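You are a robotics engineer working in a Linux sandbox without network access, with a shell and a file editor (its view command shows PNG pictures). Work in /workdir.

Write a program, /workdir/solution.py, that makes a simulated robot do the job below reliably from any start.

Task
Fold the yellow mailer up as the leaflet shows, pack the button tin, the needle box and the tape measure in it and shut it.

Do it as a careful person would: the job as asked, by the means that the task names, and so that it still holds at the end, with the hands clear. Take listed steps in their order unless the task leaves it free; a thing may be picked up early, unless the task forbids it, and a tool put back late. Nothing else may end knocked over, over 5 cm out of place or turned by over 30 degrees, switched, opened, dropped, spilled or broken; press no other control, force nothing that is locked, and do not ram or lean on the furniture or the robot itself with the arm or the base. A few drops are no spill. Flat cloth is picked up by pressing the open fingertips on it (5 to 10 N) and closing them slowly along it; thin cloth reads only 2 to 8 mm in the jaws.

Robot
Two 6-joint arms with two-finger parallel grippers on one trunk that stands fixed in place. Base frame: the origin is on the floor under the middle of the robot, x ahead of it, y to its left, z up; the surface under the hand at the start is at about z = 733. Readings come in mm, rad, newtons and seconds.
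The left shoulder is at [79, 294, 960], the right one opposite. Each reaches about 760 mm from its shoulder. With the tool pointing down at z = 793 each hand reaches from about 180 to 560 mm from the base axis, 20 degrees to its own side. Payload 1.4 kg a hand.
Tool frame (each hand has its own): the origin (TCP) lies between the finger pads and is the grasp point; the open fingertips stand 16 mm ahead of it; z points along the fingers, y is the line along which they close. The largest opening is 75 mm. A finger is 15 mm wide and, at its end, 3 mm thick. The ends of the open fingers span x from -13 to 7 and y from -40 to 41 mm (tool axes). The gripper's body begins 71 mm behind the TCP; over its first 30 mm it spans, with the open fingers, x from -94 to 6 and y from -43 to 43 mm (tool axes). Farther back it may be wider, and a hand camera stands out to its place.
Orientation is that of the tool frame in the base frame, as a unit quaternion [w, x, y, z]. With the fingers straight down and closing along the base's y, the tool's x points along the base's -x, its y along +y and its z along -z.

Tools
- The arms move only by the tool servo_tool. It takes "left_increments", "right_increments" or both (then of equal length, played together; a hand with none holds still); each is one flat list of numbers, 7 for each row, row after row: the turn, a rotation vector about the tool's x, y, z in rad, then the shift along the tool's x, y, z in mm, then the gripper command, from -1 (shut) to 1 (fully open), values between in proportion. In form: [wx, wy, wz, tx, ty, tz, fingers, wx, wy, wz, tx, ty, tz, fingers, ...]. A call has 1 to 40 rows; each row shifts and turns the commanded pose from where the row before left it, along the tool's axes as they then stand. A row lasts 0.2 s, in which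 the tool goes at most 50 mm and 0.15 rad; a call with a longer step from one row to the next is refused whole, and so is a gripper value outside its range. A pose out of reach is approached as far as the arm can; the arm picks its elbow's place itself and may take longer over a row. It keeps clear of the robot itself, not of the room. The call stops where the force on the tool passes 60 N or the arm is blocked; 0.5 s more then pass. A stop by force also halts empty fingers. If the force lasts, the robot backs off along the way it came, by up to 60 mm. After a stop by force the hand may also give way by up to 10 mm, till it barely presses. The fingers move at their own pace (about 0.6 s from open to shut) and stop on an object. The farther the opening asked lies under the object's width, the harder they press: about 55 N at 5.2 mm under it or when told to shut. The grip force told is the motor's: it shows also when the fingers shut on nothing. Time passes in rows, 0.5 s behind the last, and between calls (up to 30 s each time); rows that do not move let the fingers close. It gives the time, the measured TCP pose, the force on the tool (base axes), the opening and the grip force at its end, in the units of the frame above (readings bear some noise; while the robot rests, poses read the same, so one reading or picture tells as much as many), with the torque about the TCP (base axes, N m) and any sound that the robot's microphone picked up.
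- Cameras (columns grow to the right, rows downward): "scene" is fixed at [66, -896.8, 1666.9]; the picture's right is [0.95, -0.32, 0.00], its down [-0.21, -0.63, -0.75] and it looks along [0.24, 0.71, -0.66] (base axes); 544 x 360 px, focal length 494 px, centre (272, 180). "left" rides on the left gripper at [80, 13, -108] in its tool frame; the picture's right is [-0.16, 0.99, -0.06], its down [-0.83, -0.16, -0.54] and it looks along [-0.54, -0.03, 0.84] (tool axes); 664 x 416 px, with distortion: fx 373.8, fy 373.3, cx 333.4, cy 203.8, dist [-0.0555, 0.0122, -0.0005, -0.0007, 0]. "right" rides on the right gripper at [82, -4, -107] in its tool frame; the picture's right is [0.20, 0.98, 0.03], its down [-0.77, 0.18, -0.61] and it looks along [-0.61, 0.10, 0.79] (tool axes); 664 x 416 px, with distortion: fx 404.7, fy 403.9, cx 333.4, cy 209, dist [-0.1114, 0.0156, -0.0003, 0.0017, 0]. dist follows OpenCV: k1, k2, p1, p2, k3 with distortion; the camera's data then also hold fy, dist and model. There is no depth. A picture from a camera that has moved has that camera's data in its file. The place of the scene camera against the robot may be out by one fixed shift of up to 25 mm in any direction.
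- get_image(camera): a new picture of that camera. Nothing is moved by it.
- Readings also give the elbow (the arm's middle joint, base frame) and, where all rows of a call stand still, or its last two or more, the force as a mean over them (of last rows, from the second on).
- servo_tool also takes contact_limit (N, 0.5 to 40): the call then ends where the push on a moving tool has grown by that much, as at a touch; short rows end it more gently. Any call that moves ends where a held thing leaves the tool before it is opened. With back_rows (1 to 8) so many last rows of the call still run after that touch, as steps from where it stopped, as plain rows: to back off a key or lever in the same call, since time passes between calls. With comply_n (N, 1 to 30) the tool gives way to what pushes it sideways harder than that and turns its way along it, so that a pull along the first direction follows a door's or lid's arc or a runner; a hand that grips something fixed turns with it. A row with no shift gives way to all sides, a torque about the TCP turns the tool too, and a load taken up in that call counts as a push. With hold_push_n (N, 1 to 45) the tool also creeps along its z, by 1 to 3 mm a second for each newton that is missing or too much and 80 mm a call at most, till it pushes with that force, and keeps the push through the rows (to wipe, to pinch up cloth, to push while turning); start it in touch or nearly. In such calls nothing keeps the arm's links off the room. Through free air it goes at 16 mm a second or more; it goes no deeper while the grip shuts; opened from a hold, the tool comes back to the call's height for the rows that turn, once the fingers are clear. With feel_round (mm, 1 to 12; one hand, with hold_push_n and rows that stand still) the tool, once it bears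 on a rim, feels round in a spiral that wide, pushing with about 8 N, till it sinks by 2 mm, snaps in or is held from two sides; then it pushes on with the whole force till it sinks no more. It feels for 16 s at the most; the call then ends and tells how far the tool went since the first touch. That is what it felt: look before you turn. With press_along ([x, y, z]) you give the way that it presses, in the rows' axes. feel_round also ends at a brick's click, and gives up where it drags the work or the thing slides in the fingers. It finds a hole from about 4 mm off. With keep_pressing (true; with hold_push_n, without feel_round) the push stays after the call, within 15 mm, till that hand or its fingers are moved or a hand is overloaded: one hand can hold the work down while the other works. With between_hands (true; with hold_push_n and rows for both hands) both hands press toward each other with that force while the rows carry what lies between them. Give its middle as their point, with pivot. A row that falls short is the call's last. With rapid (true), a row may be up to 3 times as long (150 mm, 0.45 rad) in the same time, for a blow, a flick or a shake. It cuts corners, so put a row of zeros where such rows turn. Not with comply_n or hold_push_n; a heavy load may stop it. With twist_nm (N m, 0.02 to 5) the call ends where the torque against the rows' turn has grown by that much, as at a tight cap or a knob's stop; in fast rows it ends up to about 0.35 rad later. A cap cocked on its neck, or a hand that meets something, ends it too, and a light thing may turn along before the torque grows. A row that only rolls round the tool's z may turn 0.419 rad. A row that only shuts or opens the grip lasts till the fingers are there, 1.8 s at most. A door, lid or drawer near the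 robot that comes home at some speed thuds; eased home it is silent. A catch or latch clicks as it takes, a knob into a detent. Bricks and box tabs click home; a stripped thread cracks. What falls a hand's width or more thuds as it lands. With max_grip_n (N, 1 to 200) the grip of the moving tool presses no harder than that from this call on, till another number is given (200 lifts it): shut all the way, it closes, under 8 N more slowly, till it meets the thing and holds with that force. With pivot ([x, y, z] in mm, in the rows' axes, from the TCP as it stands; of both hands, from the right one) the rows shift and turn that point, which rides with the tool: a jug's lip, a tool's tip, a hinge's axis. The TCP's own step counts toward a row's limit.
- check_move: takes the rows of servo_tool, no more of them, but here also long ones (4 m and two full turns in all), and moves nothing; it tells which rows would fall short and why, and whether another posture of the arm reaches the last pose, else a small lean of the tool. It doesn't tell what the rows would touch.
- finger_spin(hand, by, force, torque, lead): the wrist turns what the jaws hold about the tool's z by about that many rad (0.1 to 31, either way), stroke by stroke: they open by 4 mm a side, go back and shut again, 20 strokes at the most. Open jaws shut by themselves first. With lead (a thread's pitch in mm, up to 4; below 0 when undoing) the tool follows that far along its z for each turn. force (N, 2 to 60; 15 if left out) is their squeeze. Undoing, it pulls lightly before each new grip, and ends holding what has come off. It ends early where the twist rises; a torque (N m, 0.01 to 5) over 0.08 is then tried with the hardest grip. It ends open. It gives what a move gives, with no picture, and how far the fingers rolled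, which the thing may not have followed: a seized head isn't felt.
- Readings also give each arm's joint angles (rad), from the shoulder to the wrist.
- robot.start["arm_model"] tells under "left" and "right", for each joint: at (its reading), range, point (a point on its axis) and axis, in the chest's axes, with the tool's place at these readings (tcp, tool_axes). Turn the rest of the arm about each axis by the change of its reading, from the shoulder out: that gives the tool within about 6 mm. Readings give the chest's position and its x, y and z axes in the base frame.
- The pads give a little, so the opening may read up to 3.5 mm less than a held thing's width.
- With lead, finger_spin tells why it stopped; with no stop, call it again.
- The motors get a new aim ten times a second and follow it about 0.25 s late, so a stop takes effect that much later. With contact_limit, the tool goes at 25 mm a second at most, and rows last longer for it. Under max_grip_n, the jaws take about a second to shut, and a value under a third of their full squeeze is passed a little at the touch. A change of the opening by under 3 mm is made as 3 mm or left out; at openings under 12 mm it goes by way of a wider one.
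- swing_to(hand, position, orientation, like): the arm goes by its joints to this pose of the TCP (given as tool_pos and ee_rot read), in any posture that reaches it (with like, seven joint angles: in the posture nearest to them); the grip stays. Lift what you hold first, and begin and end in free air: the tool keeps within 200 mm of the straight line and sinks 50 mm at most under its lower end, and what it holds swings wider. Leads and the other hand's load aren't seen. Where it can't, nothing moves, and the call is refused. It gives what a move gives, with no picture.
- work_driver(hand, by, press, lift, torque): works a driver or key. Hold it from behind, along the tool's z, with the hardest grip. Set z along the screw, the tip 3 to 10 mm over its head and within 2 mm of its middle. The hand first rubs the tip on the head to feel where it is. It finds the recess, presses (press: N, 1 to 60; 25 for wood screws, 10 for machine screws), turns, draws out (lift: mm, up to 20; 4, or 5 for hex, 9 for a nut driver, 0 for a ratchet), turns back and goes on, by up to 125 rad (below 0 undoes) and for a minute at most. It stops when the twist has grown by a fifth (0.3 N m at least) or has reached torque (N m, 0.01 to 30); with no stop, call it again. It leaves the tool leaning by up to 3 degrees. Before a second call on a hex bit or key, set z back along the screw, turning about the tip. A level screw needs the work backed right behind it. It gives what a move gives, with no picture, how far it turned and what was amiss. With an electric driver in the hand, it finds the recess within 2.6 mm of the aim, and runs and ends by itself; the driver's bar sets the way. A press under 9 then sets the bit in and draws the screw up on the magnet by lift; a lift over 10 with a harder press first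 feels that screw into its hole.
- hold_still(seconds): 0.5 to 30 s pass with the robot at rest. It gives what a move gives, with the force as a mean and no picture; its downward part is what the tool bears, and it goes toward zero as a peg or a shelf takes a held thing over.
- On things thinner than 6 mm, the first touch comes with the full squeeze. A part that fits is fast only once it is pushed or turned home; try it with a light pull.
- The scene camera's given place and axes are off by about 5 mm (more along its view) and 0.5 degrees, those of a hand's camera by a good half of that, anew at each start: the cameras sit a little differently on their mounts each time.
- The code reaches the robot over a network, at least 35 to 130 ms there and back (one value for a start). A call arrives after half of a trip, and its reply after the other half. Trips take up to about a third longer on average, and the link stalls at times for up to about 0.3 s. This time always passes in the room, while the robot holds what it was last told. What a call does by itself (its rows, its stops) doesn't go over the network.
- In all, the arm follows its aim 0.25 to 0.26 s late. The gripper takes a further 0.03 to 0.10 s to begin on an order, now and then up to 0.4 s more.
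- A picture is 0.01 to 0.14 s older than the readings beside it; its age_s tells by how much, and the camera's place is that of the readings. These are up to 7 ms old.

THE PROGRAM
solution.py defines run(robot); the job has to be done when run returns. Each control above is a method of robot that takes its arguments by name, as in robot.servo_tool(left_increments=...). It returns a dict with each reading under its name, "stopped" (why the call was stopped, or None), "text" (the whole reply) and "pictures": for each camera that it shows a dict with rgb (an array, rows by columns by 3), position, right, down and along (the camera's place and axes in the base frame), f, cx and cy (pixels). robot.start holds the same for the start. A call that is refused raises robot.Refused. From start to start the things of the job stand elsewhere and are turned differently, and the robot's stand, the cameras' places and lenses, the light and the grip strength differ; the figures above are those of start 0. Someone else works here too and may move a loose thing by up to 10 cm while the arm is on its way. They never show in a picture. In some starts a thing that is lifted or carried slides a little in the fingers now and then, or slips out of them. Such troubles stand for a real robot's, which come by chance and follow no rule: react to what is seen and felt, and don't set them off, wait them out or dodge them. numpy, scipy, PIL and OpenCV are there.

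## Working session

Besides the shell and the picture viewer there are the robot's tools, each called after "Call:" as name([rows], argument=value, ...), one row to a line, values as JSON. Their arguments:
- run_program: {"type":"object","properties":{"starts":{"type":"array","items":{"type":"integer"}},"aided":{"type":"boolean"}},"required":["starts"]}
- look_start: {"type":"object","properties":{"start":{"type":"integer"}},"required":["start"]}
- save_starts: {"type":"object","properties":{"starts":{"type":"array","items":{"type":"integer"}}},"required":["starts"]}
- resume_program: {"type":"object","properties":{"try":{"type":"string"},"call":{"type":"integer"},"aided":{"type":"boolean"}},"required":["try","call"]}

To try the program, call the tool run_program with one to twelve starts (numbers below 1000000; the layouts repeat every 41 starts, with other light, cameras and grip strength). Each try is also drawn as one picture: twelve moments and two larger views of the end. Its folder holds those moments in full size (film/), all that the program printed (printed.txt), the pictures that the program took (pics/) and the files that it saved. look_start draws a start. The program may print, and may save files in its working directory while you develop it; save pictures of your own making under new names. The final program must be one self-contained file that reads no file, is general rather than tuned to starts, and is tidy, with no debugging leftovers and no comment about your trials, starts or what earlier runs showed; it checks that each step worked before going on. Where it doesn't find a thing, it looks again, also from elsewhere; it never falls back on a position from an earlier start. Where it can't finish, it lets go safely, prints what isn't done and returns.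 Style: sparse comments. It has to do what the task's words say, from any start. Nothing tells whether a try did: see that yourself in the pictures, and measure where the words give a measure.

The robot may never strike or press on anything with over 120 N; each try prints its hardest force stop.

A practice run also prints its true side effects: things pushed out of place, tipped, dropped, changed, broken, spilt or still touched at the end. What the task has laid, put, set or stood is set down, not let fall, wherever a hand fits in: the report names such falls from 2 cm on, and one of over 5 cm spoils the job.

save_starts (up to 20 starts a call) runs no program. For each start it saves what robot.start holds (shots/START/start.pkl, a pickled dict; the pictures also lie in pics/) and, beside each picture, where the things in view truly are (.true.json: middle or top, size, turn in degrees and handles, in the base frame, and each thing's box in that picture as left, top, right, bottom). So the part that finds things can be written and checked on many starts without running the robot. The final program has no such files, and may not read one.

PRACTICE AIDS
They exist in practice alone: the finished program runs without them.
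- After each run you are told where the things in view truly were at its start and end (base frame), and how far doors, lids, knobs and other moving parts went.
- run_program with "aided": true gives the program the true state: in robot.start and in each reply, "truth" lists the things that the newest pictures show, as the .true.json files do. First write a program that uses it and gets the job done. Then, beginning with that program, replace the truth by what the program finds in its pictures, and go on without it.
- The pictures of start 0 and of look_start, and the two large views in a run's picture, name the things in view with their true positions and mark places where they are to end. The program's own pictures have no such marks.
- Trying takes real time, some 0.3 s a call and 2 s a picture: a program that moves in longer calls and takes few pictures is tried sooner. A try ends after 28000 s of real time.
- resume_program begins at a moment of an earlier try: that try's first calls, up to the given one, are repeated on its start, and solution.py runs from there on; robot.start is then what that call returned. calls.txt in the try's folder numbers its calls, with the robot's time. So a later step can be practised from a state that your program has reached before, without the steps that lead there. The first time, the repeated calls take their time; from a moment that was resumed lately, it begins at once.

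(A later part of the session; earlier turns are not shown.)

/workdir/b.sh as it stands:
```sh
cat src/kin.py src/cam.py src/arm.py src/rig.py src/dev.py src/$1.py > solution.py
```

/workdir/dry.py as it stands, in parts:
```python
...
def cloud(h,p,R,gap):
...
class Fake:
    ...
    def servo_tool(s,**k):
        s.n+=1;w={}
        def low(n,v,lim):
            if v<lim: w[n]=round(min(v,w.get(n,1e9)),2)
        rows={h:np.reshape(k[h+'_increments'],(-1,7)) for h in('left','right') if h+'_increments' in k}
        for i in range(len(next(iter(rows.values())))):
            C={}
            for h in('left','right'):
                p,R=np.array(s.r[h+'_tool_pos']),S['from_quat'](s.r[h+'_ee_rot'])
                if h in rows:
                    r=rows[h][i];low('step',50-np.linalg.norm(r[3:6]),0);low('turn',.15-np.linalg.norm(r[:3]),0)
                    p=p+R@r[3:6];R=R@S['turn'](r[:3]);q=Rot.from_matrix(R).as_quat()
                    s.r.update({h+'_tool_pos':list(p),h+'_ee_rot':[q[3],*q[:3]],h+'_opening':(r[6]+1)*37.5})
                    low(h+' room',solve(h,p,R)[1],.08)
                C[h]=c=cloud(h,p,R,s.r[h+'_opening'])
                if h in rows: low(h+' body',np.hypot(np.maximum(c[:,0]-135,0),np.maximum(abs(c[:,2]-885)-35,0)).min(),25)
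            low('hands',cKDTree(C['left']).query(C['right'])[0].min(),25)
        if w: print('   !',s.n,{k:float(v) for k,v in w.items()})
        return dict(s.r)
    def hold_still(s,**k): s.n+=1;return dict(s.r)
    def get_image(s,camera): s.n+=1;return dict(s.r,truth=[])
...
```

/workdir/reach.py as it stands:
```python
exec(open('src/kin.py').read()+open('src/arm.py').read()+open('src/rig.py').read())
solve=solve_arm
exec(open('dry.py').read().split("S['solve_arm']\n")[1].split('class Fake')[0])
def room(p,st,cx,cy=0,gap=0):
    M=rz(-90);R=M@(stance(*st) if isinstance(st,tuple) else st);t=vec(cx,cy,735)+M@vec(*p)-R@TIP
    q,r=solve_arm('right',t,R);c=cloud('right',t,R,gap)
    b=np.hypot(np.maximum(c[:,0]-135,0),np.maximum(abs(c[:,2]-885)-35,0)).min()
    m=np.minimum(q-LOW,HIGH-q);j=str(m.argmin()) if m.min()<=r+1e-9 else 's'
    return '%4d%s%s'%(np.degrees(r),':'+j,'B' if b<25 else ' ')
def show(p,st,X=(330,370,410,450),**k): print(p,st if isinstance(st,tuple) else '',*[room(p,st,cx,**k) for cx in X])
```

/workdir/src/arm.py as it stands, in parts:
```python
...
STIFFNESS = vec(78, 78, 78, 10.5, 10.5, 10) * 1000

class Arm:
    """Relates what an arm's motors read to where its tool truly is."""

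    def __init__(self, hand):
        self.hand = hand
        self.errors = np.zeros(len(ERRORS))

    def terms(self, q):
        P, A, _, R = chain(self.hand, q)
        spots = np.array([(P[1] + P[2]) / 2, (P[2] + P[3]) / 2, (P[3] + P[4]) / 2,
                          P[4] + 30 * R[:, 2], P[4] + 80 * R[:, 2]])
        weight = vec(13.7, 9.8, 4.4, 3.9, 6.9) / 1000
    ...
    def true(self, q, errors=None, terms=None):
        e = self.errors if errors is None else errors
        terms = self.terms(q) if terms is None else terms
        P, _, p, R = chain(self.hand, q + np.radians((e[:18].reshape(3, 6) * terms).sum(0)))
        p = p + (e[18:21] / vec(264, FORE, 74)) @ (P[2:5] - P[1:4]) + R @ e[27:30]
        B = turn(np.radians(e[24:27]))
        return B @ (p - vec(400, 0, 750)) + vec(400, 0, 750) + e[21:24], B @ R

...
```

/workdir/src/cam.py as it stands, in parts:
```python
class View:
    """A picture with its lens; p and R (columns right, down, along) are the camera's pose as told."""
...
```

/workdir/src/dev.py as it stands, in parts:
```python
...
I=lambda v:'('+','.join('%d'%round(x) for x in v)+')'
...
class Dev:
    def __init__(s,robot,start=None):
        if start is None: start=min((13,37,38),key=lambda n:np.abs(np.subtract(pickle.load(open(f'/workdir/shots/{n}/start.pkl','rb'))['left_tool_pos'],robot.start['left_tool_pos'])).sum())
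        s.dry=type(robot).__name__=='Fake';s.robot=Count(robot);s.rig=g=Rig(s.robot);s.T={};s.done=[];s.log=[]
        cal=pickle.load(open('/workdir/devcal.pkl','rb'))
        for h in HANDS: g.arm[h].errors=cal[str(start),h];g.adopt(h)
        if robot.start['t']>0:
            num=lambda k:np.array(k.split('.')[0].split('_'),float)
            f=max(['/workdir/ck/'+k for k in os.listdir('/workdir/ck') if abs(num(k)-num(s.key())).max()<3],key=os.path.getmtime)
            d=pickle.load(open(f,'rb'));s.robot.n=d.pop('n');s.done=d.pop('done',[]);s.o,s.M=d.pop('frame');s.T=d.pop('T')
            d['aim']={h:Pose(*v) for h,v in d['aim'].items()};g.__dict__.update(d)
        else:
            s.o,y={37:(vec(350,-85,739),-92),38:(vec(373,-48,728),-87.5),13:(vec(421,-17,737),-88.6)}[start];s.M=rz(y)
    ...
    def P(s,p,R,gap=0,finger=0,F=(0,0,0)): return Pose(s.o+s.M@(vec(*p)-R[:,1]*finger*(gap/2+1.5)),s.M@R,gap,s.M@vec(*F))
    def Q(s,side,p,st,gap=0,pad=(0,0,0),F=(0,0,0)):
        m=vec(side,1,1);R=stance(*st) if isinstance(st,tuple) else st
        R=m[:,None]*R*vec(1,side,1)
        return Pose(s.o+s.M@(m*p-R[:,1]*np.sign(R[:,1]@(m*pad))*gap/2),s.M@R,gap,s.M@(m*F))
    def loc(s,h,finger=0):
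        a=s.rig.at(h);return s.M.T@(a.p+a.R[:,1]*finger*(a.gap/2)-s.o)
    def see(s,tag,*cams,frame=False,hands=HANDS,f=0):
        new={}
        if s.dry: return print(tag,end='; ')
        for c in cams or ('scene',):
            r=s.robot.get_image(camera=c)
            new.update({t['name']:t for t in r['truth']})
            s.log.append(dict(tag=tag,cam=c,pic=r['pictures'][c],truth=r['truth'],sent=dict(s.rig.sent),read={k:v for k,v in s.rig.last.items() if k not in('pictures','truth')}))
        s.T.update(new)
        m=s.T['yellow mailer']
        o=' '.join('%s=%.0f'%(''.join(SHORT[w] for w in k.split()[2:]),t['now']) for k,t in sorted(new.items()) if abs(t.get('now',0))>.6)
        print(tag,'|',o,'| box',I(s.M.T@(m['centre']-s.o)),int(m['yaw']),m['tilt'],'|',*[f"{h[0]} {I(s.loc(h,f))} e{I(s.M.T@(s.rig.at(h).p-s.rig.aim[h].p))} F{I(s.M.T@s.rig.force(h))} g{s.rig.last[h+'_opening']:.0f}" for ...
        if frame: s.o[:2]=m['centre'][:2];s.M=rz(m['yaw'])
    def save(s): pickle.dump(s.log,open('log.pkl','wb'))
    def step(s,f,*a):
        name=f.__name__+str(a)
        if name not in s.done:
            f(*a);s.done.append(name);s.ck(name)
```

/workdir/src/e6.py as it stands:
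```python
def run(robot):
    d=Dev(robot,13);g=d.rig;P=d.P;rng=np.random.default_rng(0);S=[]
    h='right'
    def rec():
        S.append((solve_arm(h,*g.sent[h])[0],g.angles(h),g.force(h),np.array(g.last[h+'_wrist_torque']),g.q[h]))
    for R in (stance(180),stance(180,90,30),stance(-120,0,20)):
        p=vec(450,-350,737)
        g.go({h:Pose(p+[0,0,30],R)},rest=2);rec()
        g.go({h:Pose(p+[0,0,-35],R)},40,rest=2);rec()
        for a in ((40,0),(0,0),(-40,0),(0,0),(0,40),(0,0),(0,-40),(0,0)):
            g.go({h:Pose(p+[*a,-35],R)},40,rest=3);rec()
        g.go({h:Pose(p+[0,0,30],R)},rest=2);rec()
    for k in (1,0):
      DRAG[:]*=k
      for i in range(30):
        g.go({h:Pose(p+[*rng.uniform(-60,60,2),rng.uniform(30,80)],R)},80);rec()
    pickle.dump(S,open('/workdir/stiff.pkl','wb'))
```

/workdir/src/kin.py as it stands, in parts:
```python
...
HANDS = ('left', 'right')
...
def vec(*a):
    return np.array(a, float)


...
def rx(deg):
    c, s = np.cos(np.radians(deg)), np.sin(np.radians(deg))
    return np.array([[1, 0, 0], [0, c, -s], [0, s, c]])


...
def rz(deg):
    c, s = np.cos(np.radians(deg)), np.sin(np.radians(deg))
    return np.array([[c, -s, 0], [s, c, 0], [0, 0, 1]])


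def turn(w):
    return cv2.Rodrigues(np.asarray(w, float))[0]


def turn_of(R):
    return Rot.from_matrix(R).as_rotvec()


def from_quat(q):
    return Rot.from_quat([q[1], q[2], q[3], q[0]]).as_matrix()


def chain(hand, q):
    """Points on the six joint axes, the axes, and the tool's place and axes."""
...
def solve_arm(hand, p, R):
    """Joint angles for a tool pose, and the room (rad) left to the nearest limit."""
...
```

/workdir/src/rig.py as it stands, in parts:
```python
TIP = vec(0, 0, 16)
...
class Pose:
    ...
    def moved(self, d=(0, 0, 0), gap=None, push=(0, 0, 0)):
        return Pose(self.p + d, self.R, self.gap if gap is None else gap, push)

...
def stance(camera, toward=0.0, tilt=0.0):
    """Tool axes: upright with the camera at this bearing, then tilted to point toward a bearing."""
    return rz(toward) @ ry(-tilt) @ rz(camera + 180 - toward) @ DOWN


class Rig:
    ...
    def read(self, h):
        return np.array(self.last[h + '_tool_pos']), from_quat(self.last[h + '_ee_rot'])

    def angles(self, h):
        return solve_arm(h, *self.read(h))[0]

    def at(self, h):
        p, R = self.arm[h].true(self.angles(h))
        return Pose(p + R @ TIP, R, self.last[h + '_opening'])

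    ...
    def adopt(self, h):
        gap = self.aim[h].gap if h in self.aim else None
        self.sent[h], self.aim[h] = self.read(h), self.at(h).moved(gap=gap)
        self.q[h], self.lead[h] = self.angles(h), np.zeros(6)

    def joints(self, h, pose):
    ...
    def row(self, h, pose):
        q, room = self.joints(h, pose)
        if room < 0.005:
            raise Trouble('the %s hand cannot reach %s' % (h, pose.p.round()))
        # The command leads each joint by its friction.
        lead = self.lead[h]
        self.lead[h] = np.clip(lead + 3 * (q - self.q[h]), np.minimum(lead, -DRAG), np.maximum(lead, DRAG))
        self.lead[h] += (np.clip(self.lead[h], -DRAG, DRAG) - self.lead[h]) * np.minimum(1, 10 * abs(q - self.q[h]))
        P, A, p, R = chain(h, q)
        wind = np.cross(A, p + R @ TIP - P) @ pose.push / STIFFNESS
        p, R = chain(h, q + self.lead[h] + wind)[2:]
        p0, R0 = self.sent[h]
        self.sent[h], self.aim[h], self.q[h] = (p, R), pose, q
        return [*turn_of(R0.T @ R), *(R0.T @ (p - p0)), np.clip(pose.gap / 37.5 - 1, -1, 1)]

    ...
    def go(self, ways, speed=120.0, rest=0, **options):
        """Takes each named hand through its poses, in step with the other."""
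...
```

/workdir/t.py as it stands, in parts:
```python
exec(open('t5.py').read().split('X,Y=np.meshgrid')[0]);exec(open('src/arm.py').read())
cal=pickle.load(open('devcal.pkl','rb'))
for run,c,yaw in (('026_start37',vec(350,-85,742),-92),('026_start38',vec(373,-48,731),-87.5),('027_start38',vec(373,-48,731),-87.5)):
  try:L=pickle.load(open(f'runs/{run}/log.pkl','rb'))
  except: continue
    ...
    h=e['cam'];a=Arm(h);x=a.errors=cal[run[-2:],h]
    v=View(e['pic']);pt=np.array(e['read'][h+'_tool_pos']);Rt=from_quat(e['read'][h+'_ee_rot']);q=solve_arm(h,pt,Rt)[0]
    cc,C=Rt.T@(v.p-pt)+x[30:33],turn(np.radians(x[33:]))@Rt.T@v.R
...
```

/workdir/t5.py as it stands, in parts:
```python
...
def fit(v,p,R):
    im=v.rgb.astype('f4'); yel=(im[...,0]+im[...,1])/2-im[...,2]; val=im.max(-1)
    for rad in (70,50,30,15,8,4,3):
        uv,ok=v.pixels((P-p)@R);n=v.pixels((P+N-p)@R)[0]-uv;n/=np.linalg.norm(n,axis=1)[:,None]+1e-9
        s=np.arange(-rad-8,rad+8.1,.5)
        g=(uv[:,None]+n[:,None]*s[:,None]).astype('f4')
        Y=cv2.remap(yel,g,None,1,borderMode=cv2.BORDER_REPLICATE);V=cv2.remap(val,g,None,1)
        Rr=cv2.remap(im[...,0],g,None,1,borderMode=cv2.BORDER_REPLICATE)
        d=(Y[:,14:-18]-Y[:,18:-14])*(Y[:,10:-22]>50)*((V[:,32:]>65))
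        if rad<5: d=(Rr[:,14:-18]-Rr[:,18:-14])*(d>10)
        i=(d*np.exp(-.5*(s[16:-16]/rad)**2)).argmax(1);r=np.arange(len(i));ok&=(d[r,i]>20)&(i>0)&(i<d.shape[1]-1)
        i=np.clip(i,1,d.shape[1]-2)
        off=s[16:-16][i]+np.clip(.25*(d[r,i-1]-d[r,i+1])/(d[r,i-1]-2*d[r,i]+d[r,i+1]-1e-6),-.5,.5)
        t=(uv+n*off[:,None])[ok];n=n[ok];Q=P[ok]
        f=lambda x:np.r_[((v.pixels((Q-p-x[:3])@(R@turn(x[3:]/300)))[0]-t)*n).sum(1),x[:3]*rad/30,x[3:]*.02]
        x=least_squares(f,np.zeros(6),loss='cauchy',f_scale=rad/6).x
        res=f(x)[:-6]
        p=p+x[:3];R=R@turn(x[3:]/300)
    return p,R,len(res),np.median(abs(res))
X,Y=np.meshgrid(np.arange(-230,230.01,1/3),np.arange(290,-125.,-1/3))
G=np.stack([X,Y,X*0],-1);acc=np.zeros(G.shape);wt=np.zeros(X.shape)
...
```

```bash
cd /workdir && cat > src/e11.py <<'E'
HAND={1:'right',-1:'left'}
def run(robot):
    d=Dev(robot);g=d.rig;Q=d.Q
    def snap(h,tag):
        r=d.robot.get_image(camera=h);d.log.append(dict(tag=tag,cam=h,pic=r['pictures'][h],truth=r['truth'],sent=dict(g.sent),read={k:v for k,v in g.last.items() if k not in('pictures','truth')}))
    for s in (1,-1):
        h=HAND[s]
        g.go({HAND[-s]:Q(-s,(300,0,200),(-90,0,0))})
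        for p,st in (((60,50),(-90,180,30)),((60,0),(-10,180,5)),((100,-30),(-170,180,30)),((60,110),(-90,90,5)),((-30,20),(-30,0,15))):
            g.go({h:[Q(s,(*p,60),st),Q(s,(*p,8),st)]});snap(h,'free')
            g.go({h:Q(s,(*p,3),st)},30)
            for F in ((0,0,-5),(0,0,-15),(4,0,-15),(-4,0,-15),(0,4,-15),(0,-4,-15),(0,0,-25)):
                g.go({h:Q(s,(*p,3),st,F=F)},30,rest=1);snap(h,F)
            g.go({h:[Q(s,(*p,3),st),Q(s,(*p,60),st)]})
            d.save()
E
sh b.sh e11; python3 dry.py 38 2>&1 | tail -5; python3 dry.py 13 2>&1 | tail -5
```

```text
    rows = {h + '_increments': [float(x) for pose in path[k:k + 40] for x in self.row(h, pose)]
                                                                             ~~~~~~~~^^^^^^^^^
  File "solution.py", line 217, in row
    raise Trouble('the %s hand cannot reach %s' % (h, pose.p.round()))
<run_path>.Trouble: the left hand cannot reach [461.  -4. 788.]
    rows = {h + '_increments': [float(x) for pose in path[k:k + 40] for x in self.row(h, pose)]
                                                                             ~~~~~~~~^^^^^^^^^
  File "solution.py", line 217, in row
    raise Trouble('the %s hand cannot reach %s' % (h, pose.p.round()))
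<run_path>.Trouble: the right hand cannot reach [509. -82. 797.]
```

```bash
cd /workdir && sed -i 's/((60,110),(-90,90,5))/((90,60),(-90,90,15))/; s/((-30,20),(-30,0,15))/((30,0),(-30,0,10))/' src/e11.py; sh b.sh e11; python3 dry.py 38 2>&1 | tail -3; python3 dry.py 13 2>&1 | tail -3
```

```text
  File "solution.py", line 217, in row
    raise Trouble('the %s hand cannot reach %s' % (h, pose.p.round()))
<run_path>.Trouble: the left hand cannot reach [420.  13. 797.]
```

```bash
cd /workdir && sed -i 's/((30,0),(-30,0,10))/((70,-30),(-30,0,10))/' src/e11.py; sh b.sh e11; python3 dry.py 38 2>&1 | tail -3; python3 dry.py 13 2>&1 | tail -3
```

```text
   ! 92 {'right room': 0.08}
```

Call:
run_program(starts=[38,13], aided=true)

```text
start 38: the program ran to its end; ended at 174 s after 182 calls; force stops 0; side effects: none; picture: runs/028_start38/film.png
truly, at the start (base frame, mm): yellow mailer middle [373.0, -48.0, 729.0], turned -87.0 degrees; button tin middle [579.0, 210.0, 740.0], turned 8.0 degrees; yellow mailer inside top [377.0, -48.0, 731.0], turned -87.0 degrees; needle box middle [559.0, 324.0, 737.0], turned -50.0 degrees; tape measure middle [541.0, -204.0, 737.0], turned 99.0 degrees; yellow mailer right inner wall middle [381.0, -235.0, 729.0], turned to 0.0 degrees (shut 90.0, open 0.0); yellow mailer right wall top middle [380.0, -205.0, 729.0], turned to 0.0 degrees (shut 90.0, open 0.0); yellow mailer right front ear middle [293.0, -173.0, 729.0], turned to -0.0 degrees (shut 90.0, open 0.0); yellow mailer right outer wall middle [379.0, -174.0, 729.0], turned to -0.0 degrees (shut 90.0, open 0.0); yellow mailer right back ear middle [464.0, -165.0, 729.0], turned to 0.0 degrees (shut 90.0, open 0.0); yellow mailer left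 inner wall middle [365.0, 139.0, 729.0], turned to 0.0 degrees (shut 90.0, open 0.0)
truly, at the end (base frame, mm): yellow mailer middle [373.0, -48.0, 729.0], turned -88.0 degrees; yellow mailer inside top [377.0, -48.0, 731.0], turned -88.0 degrees; tape measure middle [541.0, -204.0, 737.0], turned 99.0 degrees; yellow mailer left outer wall middle [368.0, 78.0, 729.0], turned to 0.0 degrees (shut 90.0, open 0.0); yellow mailer left front ear middle [283.0, 69.0, 729.0], turned to 0.0 degrees (shut 90.0, open 0.0); yellow mailer front wall middle [287.0, -52.0, 729.0], turned to 0.0 degrees (shut 90.0, open 0.0); yellow mailer left wall top middle [366.0, 108.0, 729.0], turned to 0.0 degrees (shut 90.0, open 0.0); yellow mailer left inner wall middle [365.0, 139.0, 729.0], turned to -0.0 degrees (shut 90.0, open 0.0); yellow mailer left back ear middle [453.0, 76.0, 729.0], turned to 0.0 degrees (shut 90.0, open 0.0); yellow mailer back wall middle [460.0, -44.0, 729.0], turned to -0.0 degrees (shut 90.0, open 0.0); yellow mailer right outer wall middle [379.0, -174.0, 729.0], turned to -0.0 degrees (shut 90.0, open 0.0); yellow mailer right front ear middle [293.0, -173.0, 729.0], turned to 0.0 degrees (shut 90.0, open 0.0); yellow mailer left lid wing middle [541.0, 66.0, 729.0], turned to 0.0 degrees (shut 90.0, open 0.0); yellow mailer lid middle [545.0, -41.0, 729.0], turned to -0.0 degrees (shut 90.0, open 0.0); yellow mailer right back ear middle [464.0, -165.0, 729.0], turned to 0.0 degrees (shut 90.0, open 0.0); yellow mailer right wall top middle [380.0, -205.0, 729.0], turned to 0.0 degrees (shut 90.0, open 0.0)
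truly, parts that move: yellow mailer right inner wall turns from 90 (shut) to 0 (open) degrees: 0 at the start, 0 to 0 on the way, -0 at the end; yellow mailer right wall top turns from 90 (shut) to 0 (open) degrees: 0 at the start, 0 to 0 on the way, 0 at the end; yellow mailer right front ear turns from 90 (shut) to 0 (open) degrees: -0 at the start, -0 to -0 on the way, 0 at the end; yellow mailer right outer wall turns from 90 (shut) to 0 (open) degrees: -0 at the start, -0 to -0 on the way, -0 at the end; yellow mailer right back ear turns from 90 (shut) to 0 (open) degrees: 0 at the start, 0 to 0 on the way, 0 at the end; yellow mailer left inner wall turns from 90 (shut) to 0 (open) degrees: 0 at the start, 0 to 0 on the way, -0 at the end; yellow mailer left wall top turns from 90 (shut) to 0 (open) degrees: 0 at the start, 0 to 0 on the way, 0 at the end; yellow mailer left outer wall turns from 90 (shut) to 0 (open) degrees: -0 at the start, -0 to -0 on the way, 0 at the end

start 13: the program ran to its end; ended at 168 s after 182 calls; force stops 0; side effects: none; picture: runs/028_start13/film.png
truly, at the start (base frame, mm): yellow mailer middle [421.0, -17.0, 739.0], turned -89.0 degrees; button tin middle [678.0, -290.0, 748.0], turned -78.0 degrees; yellow mailer inside top [425.0, -17.0, 740.0], turned -89.0 degrees; needle box middle [534.0, 245.0, 747.0], turned -121.0 degrees; tape measure middle [425.0, 371.0, 747.0], turned 58.0 degrees; yellow mailer right front ear middle [339.0, -140.0, 739.0], turned to -0.0 degrees (shut 90.0, open 0.0); yellow mailer left inner wall middle [417.0, 170.0, 739.0], turned to 0.0 degrees (shut 90.0, open 0.0); yellow mailer left wall top middle [417.0, 139.0, 739.0], turned to 0.0 degrees (shut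 90.0, open 0.0); yellow mailer left front ear middle [333.0, 101.0, 739.0], turned to -0.0 degrees (shut 90.0, open 0.0); yellow mailer front wall middle [335.0, -20.0, 739.0], turned to 0.0 degrees (shut 90.0, open 0.0); yellow mailer left outer wall middle [418.0, 109.0, 739.0], turned to -0.0 degrees (shut 90.0, open 0.0); yellow mailer right outer wall middle [425.0, -143.0, 739.0], turned to -0.0 degrees (shut 90.0, open 0.0); yellow mailer right wall top middle [425.0, -174.0, 739.0], turned to 0.0 degrees (shut 90.0, open 0.0); yellow mailer right inner wall middle [426.0, -204.0, 739.0], turned to 0.0 degrees (shut 90.0, open 0.0); yellow mailer left back ear middle [503.0, 106.0, 739.0], turned to 0.0 degrees (shut 90.0, open 0.0); yellow mailer right back ear middle [510.0, -136.0, 739.0], turned to 0.0 degrees (shut 90.0, open 0.0)
truly, at the end (base frame, mm): yellow mailer middle [422.0, -18.0, 739.0], turned -88.0 degrees; button tin middle [678.0, -290.0, 748.0], turned -78.0 degrees; yellow mailer inside top [426.0, -18.0, 740.0], turned -88.0 degrees; needle box middle [534.0, 245.0, 747.0], turned -121.0 degrees; tape measure middle [425.0, 371.0, 747.0], turned 58.0 degrees; yellow mailer left outer wall middle [419.0, 108.0, 739.0], turned to 0.0 degrees (shut 90.0, open 0.0); yellow mailer left front ear middle [334.0, 100.0, 739.0], turned to 0.0 degrees (shut 90.0, open 0.0); yellow mailer front wall middle [336.0, -21.0, 739.0], turned to 0.0 degrees (shut 90.0, open 0.0); yellow mailer left wall top middle [418.0, 138.0, 739.0], turned to 0.0 degrees (shut 90.0, open 0.0); yellow mailer left inner wall middle [417.0, 169.0, 739.0], turned to -0.0 degrees (shut 90.0, open 0.0); yellow mailer left back ear middle [504.0, 105.0, 739.0], turned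 to 0.0 degrees (shut 90.0, open 0.0); yellow mailer back wall middle [509.0, -16.0, 739.0], turned to -0.0 degrees (shut 90.0, open 0.0); yellow mailer right outer wall middle [426.0, -144.0, 739.0], turned to -0.0 degrees (shut 90.0, open 0.0); yellow mailer right front ear middle [340.0, -142.0, 739.0], turned to 0.0 degrees (shut 90.0, open 0.0); yellow mailer left lid wing middle [592.0, 93.0, 739.0], turned to 0.0 degrees (shut 90.0, open 0.0); yellow mailer lid middle [594.0, -14.0, 739.0], turned to 0.0 degrees (shut 90.0, open 0.0)
truly, parts that move: yellow mailer right front ear turns from 90 (shut) to 0 (open) degrees: -0 at the start, -0 to -0 on the way, 0 at the end; yellow mailer left inner wall turns from 90 (shut) to 0 (open) degrees: 0 at the start, 0 to 0 on the way, -0 at the end; yellow mailer left wall top turns from 90 (shut) to 0 (open) degrees: 0 at the start, 0 to 0 on the way, 0 at the end; yellow mailer left front ear turns from 90 (shut) to 0 (open) degrees: -0 at the start, -0 to -0 on the way, 0 at the end; yellow mailer front wall turns from 90 (shut) to 0 (open) degrees: 0 at the start, 0 to 0 on the way, 0 at the end; yellow mailer left outer wall turns from 90 (shut) to 0 (open) degrees: -0 at the start, -0 to -0 on the way, 0 at the end; yellow mailer right outer wall turns from 90 (shut) to 0 (open) degrees: -0 at the start, -0 to -0 on the way, -0 at the end; yellow mailer right wall top turns from 90 (shut) to 0 (open) degrees: 0 at the start, 0 to 0 on the way, 0 at the end
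```

```bash
cd /workdir && cat > t12.py <<'E'
exec(open('t5.py').read().split('X,Y=np.meshgrid')[0].replace('(70,50,30,15,8,4,3)','(15,8,4,3)'));exec(open('src/arm.py').read())
cal=pickle.load(open('devcal.pkl','rb'))
for run,c,yaw in (('028_start13',vec(421,-17,740),-88.6),('028_start38',vec(373,-48,731),-87.5)):
  L=pickle.load(open(f'runs/{run}/log.pkl','rb'));Rm=rz(yaw)
  for h in HANDS:
    A_=[];b_=[];G=[];k=-1;Z=[]
    for e in L:
        if e['cam']!=h: continue
        if e['tag']=='free':k+=1
        a=Arm(h);x=a.errors=cal[run[-2:],h]
        v=View(e['pic']);pt=np.array(e['read'][h+'_tool_pos']);Rt=from_quat(e['read'][h+'_ee_rot']);q=solve_arm(h,pt,Rt)[0]
        cc,C=Rt.T@(v.p-pt)+x[30:33],turn(np.radians(x[33:]))@Rt.T@v.R
        dq=solve_arm(h,*e['sent'][h])[0]-q
        b,B=a.true(q-.15*dq);p,R,n,m=fit(v,Rm.T@(b+B@cc-c),Rm.T@B@C);b,B=a.true(q)
        B2=Rm@R@C.T;b2=Rm@p+c-B2@cc
        P_,A,p_,R_=chain(h,q);J=np.c_[np.cross(A,p_-P_),A*100].T
        if n<50 or m>.6: continue
        A_.append(np.c_[J*dq,np.kron(np.eye(5)[k],np.eye(6))]);b_.append(np.r_[b2-b,turn_of(B2@B.T)*100])
        Z.append((k,e['tag'],Rm.T@(b2+B2[:,2]*16-c),Rm.T@np.array(e['read'][h+'_force'])))
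    A_=np.vstack(A_);b_=np.concatenate(b_);x=least_squares(lambda x:A_@x-b_,np.zeros(36),loss='soft_l1',f_scale=.5).x
    print(run,h,len(b_)//6,x[:6],'res',(A_@x-b_).reshape(-1,6).std(0),'off',x[6:].reshape(5,6)[:,:3].ravel().round(1))
    if h=='right' and '38' in run:
        for z in Z[:16]:print(*z)
E
python3 t12.py
```

```text
028_start13 left 36 [-0.35 -0.03 -0.11 -0.06 -0.06 -0.27] res [0.93 0.85 1.32 0.76 1.17 0.78] off [-0.1  0.4  0.2 -0.5 -0.3 -1.9 -0.6  1.5  1.   0.7  2.3 -0.7 -1.1  2.   0.2]
028_start13 right 28 [-0.29 -0.   -0.16 -0.05 -0.07 -0.15] res [0.83 0.49 0.44 0.47 0.59 0.31] off [-0.6 -0.8  0.1  0.5 -1.5  0.2 -2.2 -0.8  0.4 -0.4 -1.8 -1.1 -0.3 -1.4  0.6]
028_start38 left 34 [-0.27 -0.08 -0.06 -0.08 -0.11 -0.03] res [0.78 0.68 0.51 0.45 0.48 0.23] off [ 1.1  0.9 -0.1  0.4  0.5  0.2  0.6  0.5 -0.1  0.5  0.6 -0.7  0.   0.6 -0.1]
028_start38 right 39 [-0.24 -0.13  0.01 -0.1  -0.06 -0.12] res [1.05 1.23 2.34 1.51 1.38 0.82] off [-0.5 -1.2 -0.6 -1.2 -0.7 -0.4 -1.4 -0.9 -0.   0.2 -1.8 -1.  -0.9 -0.6 -1.2]
0 free [61.79 47.41  4.52] [ 0.07 -0.7   1.  ]
0 (0, 0, -5) [61.89 47.37  0.3 ] [-0.25 -1.09  4.6 ]
0 (0, 0, -15) [61.7  47.55 -0.16] [-0.43  1.52 15.  ]
0 (4, 0, -15) [61.96 47.84 -0.27] [-3.81 -0.23 14.5 ]
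0 (-4, 0, -15) [61.83 46.98  0.19] [ 4.98 -2.82 15.3 ]
0 (0, 4, -15) [61.73 46.98  0.22] [-0.68 -1.77 13.2 ]
0 (0, -4, -15) [61.59 46.67  1.34] [-0.57  5.23 13.4 ]
0 (0, 0, -25) [61.75 45.62  1.42] [ 0.19  1.99 25.6 ]
1 free [59.92 -3.35  4.61] [-1.96  0.89  0.  ]
1 (0, 0, -5) [61.91 -2.34  0.18] [-0.96  0.94  7.6 ]
1 (0, 0, -15) [61.53 -2.15  0.05] [-0.55  1.23 17.7 ]
1 (4, 0, -15) [61.52 -1.71  0.31] [-4.54  1.4  16.4 ]
1 (-4, 0, -15) [60.9  -3.13 -0.32] [ 3.51  0.15 15.7 ]
1 (0, 4, -15) [61.61 -2.32  1.1 ] [-1.59 -2.13 14.9 ]
1 (0, -4, -15) [ 56.47  -6.19 -14.25] [ 0.08  1.8  16.2 ]
1 (0, 0, -25) [62.07 -0.94  0.47] [-1.76  0.88 25.6 ]
```

```bash
cd /workdir && grep -l keep.pkl *.py src/*.py; python3 -c "
import pickle
K=pickle.load(open('keep.pkl','rb'));print(len(K));print(K[0])
"; cat t11.py | head -30
```

```text
150
(array([380.        , -65.98763014, 805.74257562]), array([[ 9.26981132e-04, -9.92527994e-01,  1.22013617e-01],
       [-9.99884998e-01,  9.26981132e-04,  1.51370748e-02],
       [-1.51370748e-02, -1.22013617e-01, -9.92412992e-01]]), "right hand would fall short: row 33, 34, 35, 36, 37, 38, 39, 40 (row 33: the arm would meet the robot's body; short by 7.0 mm and 0.0 rad; no clear posture reaches the last pose from here)")
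import pickle,sys,re
exec(open('src/kin.py').read())
np.set_printoptions(precision=2,suppress=True,linewidth=200)
S=pickle.load(open('stiff.pkl','rb'));X=[];Y=[];E=[]
for i,(qc,q,F,T,qt) in enumerate(S):
    P,A,p,R=chain('right',q)
    X.append(q-qc);Y.append([(np.cross((p-P[j])/1000,F)+T)@A[j] for j in range(6)]);E.append(p-chain('right',qt)[2])
    if i<11: print(np.degrees(X[-1]),np.array(Y[-1]),F,p)
X=np.array(X);Y=np.array(Y);E=np.array(E)
for j in range(6):
    c=np.polyfit(X[:33,j],Y[:33,j],1);print(j,c,(np.polyval(c,X[:33,j])-Y[:33,j]).std().round(3))
for a in (33,63): print(E[a:a+30].mean(0),E[a:a+30].std(0),np.degrees(X[a:a+30].mean(0)),np.degrees(X[a:a+30].std(0)),np.degrees(np.array([s[1]-s[4] for s in S[a:a+30]]).std(0)))
```

```bash
cd /workdir && grep -n "check_move" -B6 -A3 src/e6.py | head -30; cat > t.py <<'E'
from reach import *
import pickle,re
np.set_printoptions(precision=0,suppress=True,linewidth=200)
K=pickle.load(open('keep.pkl','rb'));O=[]
for p,R,t in K:
    m=re.search(r"\(row (\d+): the arm would meet the robot's body",t)
    if not m: continue
    n=int(m[1])
    if n<2: continue
    p=p-vec(7*(n-.5),0,0);q=solve_arm('right',p,R)[0];P,A,_,_=chain('right',q)
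    D=lambda c:np.hypot(np.maximum(c[...,0]-135,0),np.maximum(abs(c[...,2]-885)-35,0))
    O.append([D(cloud('right',p,R,75)).min(),*[D(x) for x in (p+R@vec(88,0,-120),p+R@vec(-44,0,-90),P[4],P[3])],*P[4][[0,2]],*(p+R@vec(88,0,-120))[[0,2]]])
O=np.array(O);print(len(O));print(O[np.argsort(-O[:,0])][:24]);print(np.percentile(O[:,0],[0,10,50,90,100]))
E
python3 t.py
```

```text
149
[[ 41.  72. 136.  85.  89. 220. 904. 154. 780.]
 [ 39.  67. 135.  82.  97. 217. 908. 154. 785.]
 [ 32.  42. 150. 111. 104. 246. 920. 156. 813.]
 [ 31.  48. 143.  99.  88. 234. 915. 153. 805.]
 [ 25.  50. 140.  96.  63. 231. 910. 153. 803.]
 [ 24.  59.  94.  95.  81. 230. 890. 135. 791.]
 [ 17.  30. 144. 103. 121. 237. 937. 153. 827.]
 [ 16.  27. 130.  83. 104. 210. 957. 152. 829.]
 [ 16.  32. 102.  60.  86. 194. 929. 149. 821.]
 [  9.  22. 111.  77.  94. 212. 915. 148. 833.]
 [  6.  24.  97.  81.  90. 216. 921. 138. 826.]
 [  5.  41.  93.  42.  65. 176. 931. 150. 812.]
 [  4.  24.  96.  95. 102. 230. 915. 138. 826.]
 [  4.  25. 152. 119. 106. 254. 929. 155. 836.]
 [  3.  21. 150. 119. 149. 247. 962. 156. 855.]
 [  2.  20. 153. 137. 120. 272. 907. 153. 842.]
 [  2.  22. 153. 140. 117. 275. 890. 152. 836.]
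 [  1.  21.  85.  64.  88. 186. 958. 139. 829.]
 [  1.  21.  92.  72.  91. 203. 943. 138. 829.]
 [  1.  14. 149. 144. 135. 279. 899. 149. 850.]
 [  0.  19. 152. 129. 126. 264. 923. 152. 842.]
 [  0.   0.  33.  72. 135. 166. 985.  74. 902.]
 [  0.  26.  59.   8.  42. 143. 887. 161. 882.]
 [  0.   6. 140. 135. 146. 270. 913. 141. 859.]]
[ 0.  0.  0.  2. 41.]
```

```bash
cd /workdir && grep -rn "check_move" runs/01[45]*/solution.py | head -3; sed -i 's/-885)-35/-835)-50/' dry.py reach.py t.py; sed -i 's/7\*(n-.5)/6.5*(n-.5)/; s/\[:24\]/[:6]/' t.py; python3 t.py
```

```text
runs/014_start13/solution.py:326:        t=d.robot.check_move(right_increments=[float(x) for x in rows])['text'];K.append((p,R,t))
149
[[ 10.  24. 158. 154. 159. 289. 899. 159. 850.]
 [ 10.  26. 161. 149. 141. 284. 890. 161. 836.]
 [ 10.  26. 162. 147. 146. 280. 907. 161. 842.]
 [  9.  27. 156. 122. 133. 252. 920. 162. 813.]
 [  9.  27. 157. 141. 180. 253. 962. 162. 855.]
 [  8.  27. 158. 133. 137. 261. 929. 162. 836.]]
[ 0.  0.  0.  5. 10.]
```

```bash
cd /workdir && sed -i 's/.min(),25)$/.min(),25)/; s/-50,0)).min(),25)/-50,0)).min(),18)/' dry.py && sed -i "s/if b<25/if b<15/" reach.py
python3 - <<'E'
s=open('src/arm.py').read()
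s=s.replace("\n\n\nclass Arm","\nFLEX = vec(0.25, 0.08, 0.08, 0.07, 0.07, 0.12)\n\n\nclass Arm")
open('src/arm.py','w').write(s)
s=open('src/rig.py').read()
s=s.replace('''        return solve_arm(h, *self.read(h))[0]
''','''        """The joint angles, with the flex under load that the motors don't see."""
        q = solve_arm(h, *self.read(h))[0]
        return q - FLEX * (solve_arm(h, *self.sent[h])[0] - self.lead[h] - q)
''')
s=s.replace('''        self.sent[h], self.aim[h] = self.read(h), self.at(h).moved(gap=gap)
        self.q[h], self.lead[h] = self.angles(h), np.zeros(6)
''','''        self.sent[h], self.lead[h] = self.read(h), np.zeros(6)
        self.q[h], self.aim[h] = self.angles(h), self.at(h).moved(gap=gap)
''')
s=s.replace("@ pose.push / STIFFNESS","@ pose.push / STIFFNESS")
s+='''
    def give(self, h, way):
        """How far (mm) the fingertips yield to a newton along this way."""
        P, A, p, R = chain(h, self.q[h])
        return np.sum((np.cross(A, p + R @ TIP - P) @ way) ** 2 / STIFFNESS)

    def bear(self, h, steps, force=0.0, most=12.0, speed=70.0):
        """Follows (pose, way) steps against a resistance, pushing along each way as hard as it takes."""
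        for i, (pose, way) in enumerate(steps + steps[-1:] * 4):
            self.go({h: pose.moved(push=pose.push + force * way)}, speed)
            lag = (pose.p - self.at(h).p) @ way
            if i >= len(steps) - 1 and (abs(lag) < 1.2 or force >= most):
                break
            force = np.clip(force + lag / self.give(h, way), 0, most)
        return force, lag
'''
open('src/rig.py','w').write(s)
s=open('src/dev.py').read()
s=s.replace("""{I(s.loc(h,f))} e""","""e""")
s=s.replace("        if start is None: start=min(","        if start is None and robot.start['t']>0: start=int(os.getcwd().split('start')[-1])\n        if start is None: start=min(")
s=s.replace("        if frame: s.o[:2]=m['centre'][:2];s.M=rz(m['yaw'])","""        if frame: s.o[:2]=m['centre'][:2];s.M=rz(m['yaw'])
        return {k[14:]:t.get('now') for k,t in s.T.items()}""")
open('src/dev.py','w').write(s)
E
cat > src/e12.py <<'E'
HAND={1:'right',-1:'left'}
def cs(a): return np.cos(np.radians(a)),np.sin(np.radians(a))
def run(robot):
    d=Dev(robot);g=d.rig;Q=d.Q
    W=lambda s,*v:d.M@(vec(s,1,1)*v)
    def hold(s,x,y,st=(-90,180,35),z=3,F=22):
        h=HAND[s];up(s)
        g.go({h:[Q(s,(x,y,z+70),st),Q(s,(x,y,z+8),st)]})
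        g.go({h:[Q(s,(x,y,z+1),st),Q(s,(x,y,z+1),st,F=(0,0,-F))]},30)
    def up(s,z=70,x=0):
        h=HAND[s];g.go({h:[g.aim[h].moved(),g.aim[h].moved(d.M@(s*x,0,max(0,d.o[2]+z-g.aim[h].p[2])))]})
    def pry(s,hinge,edge,y,top,N=6):
        h=HAND[s];q=lambda p,F=(0,0,0):Q(s,p,(-90,180,7),60,(1,0,0),F);L=edge-hinge
        g.go({h:[q((edge+10,y,60)),q((edge+5,y,8))]})
        g.go({h:[q((edge+4,y,0),(0,0,-2)),q((edge,y,0),(-2,0,-4)),q((edge,y,0),(-N,0,-4))]},25)
        def arc(a,r,F=0,T=0):
            c,n=cs(a);return q((hinge+r*c,y,1+r*n),(-F*c-T*n,0,-F*n+T*c))
        g.go({h:[arc(a,L,N,min(a,25)/25) for a in np.linspace(0,top,5)]},50,rest=3);d.see('pry',h,hands=[h])
        g.go({h:[arc(top,L),arc(top-5,L+15)]},50);d.see('rel',h,hands=[])
    def ear(s,e):
        hold(-s,20,81*e)
        pry(s,95,149,81*e,28 if e>0 else 36)
    def spat(s):
        h=HAND[s];hold(-s,20,-45)
        q=lambda p,a=0:Q(s,p,rx(a)@stance(-90,180,64+a*.28),74,(0,0,-1))
        see=lambda t:d.see(t,h,hands=[h])
        g.go({h:[g.aim[h].moved((0,0,40)),q((165,101,50)),q((160,101,10))]})
        g.go({h:[q((155,101,1.5)),q((96,101,2))]},40);see('in')
        def arc(a,x=96):
            c,n=cs(a);return q((x,59+42*c+4*n,2+42*n),min(a,35)),W(s,0,-n,c)
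        print(g.bear(h,[arc(a) for a in (10,20,35,50,65,80,85)],2));see(85)
        d.see('s','scene')
        g.go({h:[arc(45)[0],arc(45,190)[0]]},60);see('rel')
    def over(s):
        h=HAND[s];hold(-s,75,-45,(195,180,42))
        q=lambda p:Q(s,p,(-75,195,55) if p[0]<100 else (-90,180,55))
        see=lambda t:d.see(t,h,hands=[h])
        def arc(a,r=50,x=78):
            c,n=cs(a);return q((x,59+r*c+7*n,1.5+r*n-7*c)),W(s,0,-n,c)
        g.go({h:[arc(36,x=170)[0],arc(36)[0]]},80);see('in')
        a0=55
        for A in (110,125,135):
            print(g.bear(h,[arc(a) for a in np.linspace(a0,A,6)],2));d.robot.hold_still(seconds=5);see(A)
            d.see('s','scene')
            g.go({h:[arc(a)[0] for a in (A-40,A-70)]},60);see('rel');a0=A-40
        g.go({h:arc(A-70,x=170)[0]})
    d.step(ear,1,1)
    d.step(spat,1)
    d.step(over,1)
    d.save()
E
sh b.sh e12; python3 dry.py 37;echo; python3 dry.py 38
```

```text
pry; rel; in; (np.float64(0.0), np.float64(-1.3738494865516426))
85; s; rel; in; (np.float64(0.0), np.float64(-0.1980724600063791))
110; s; rel; (np.float64(0.0), np.float64(0.2362650284941032))
125; s; rel; (np.float64(0.05113843878080819), np.float64(0.33296643761110317))
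135; s; rel; 
pry; rel; in; (np.float64(0.0), np.float64(-0.8355943154760161))
85; s; rel; in; (np.float64(0.0), np.float64(0.21148174375131387))
110; s; rel; (np.float64(0.06906787379363727), np.float64(0.4880942680093098))
125; s; rel; (np.float64(0.16394737017390823), np.float64(0.498197827873505))
135; s; rel; 
```

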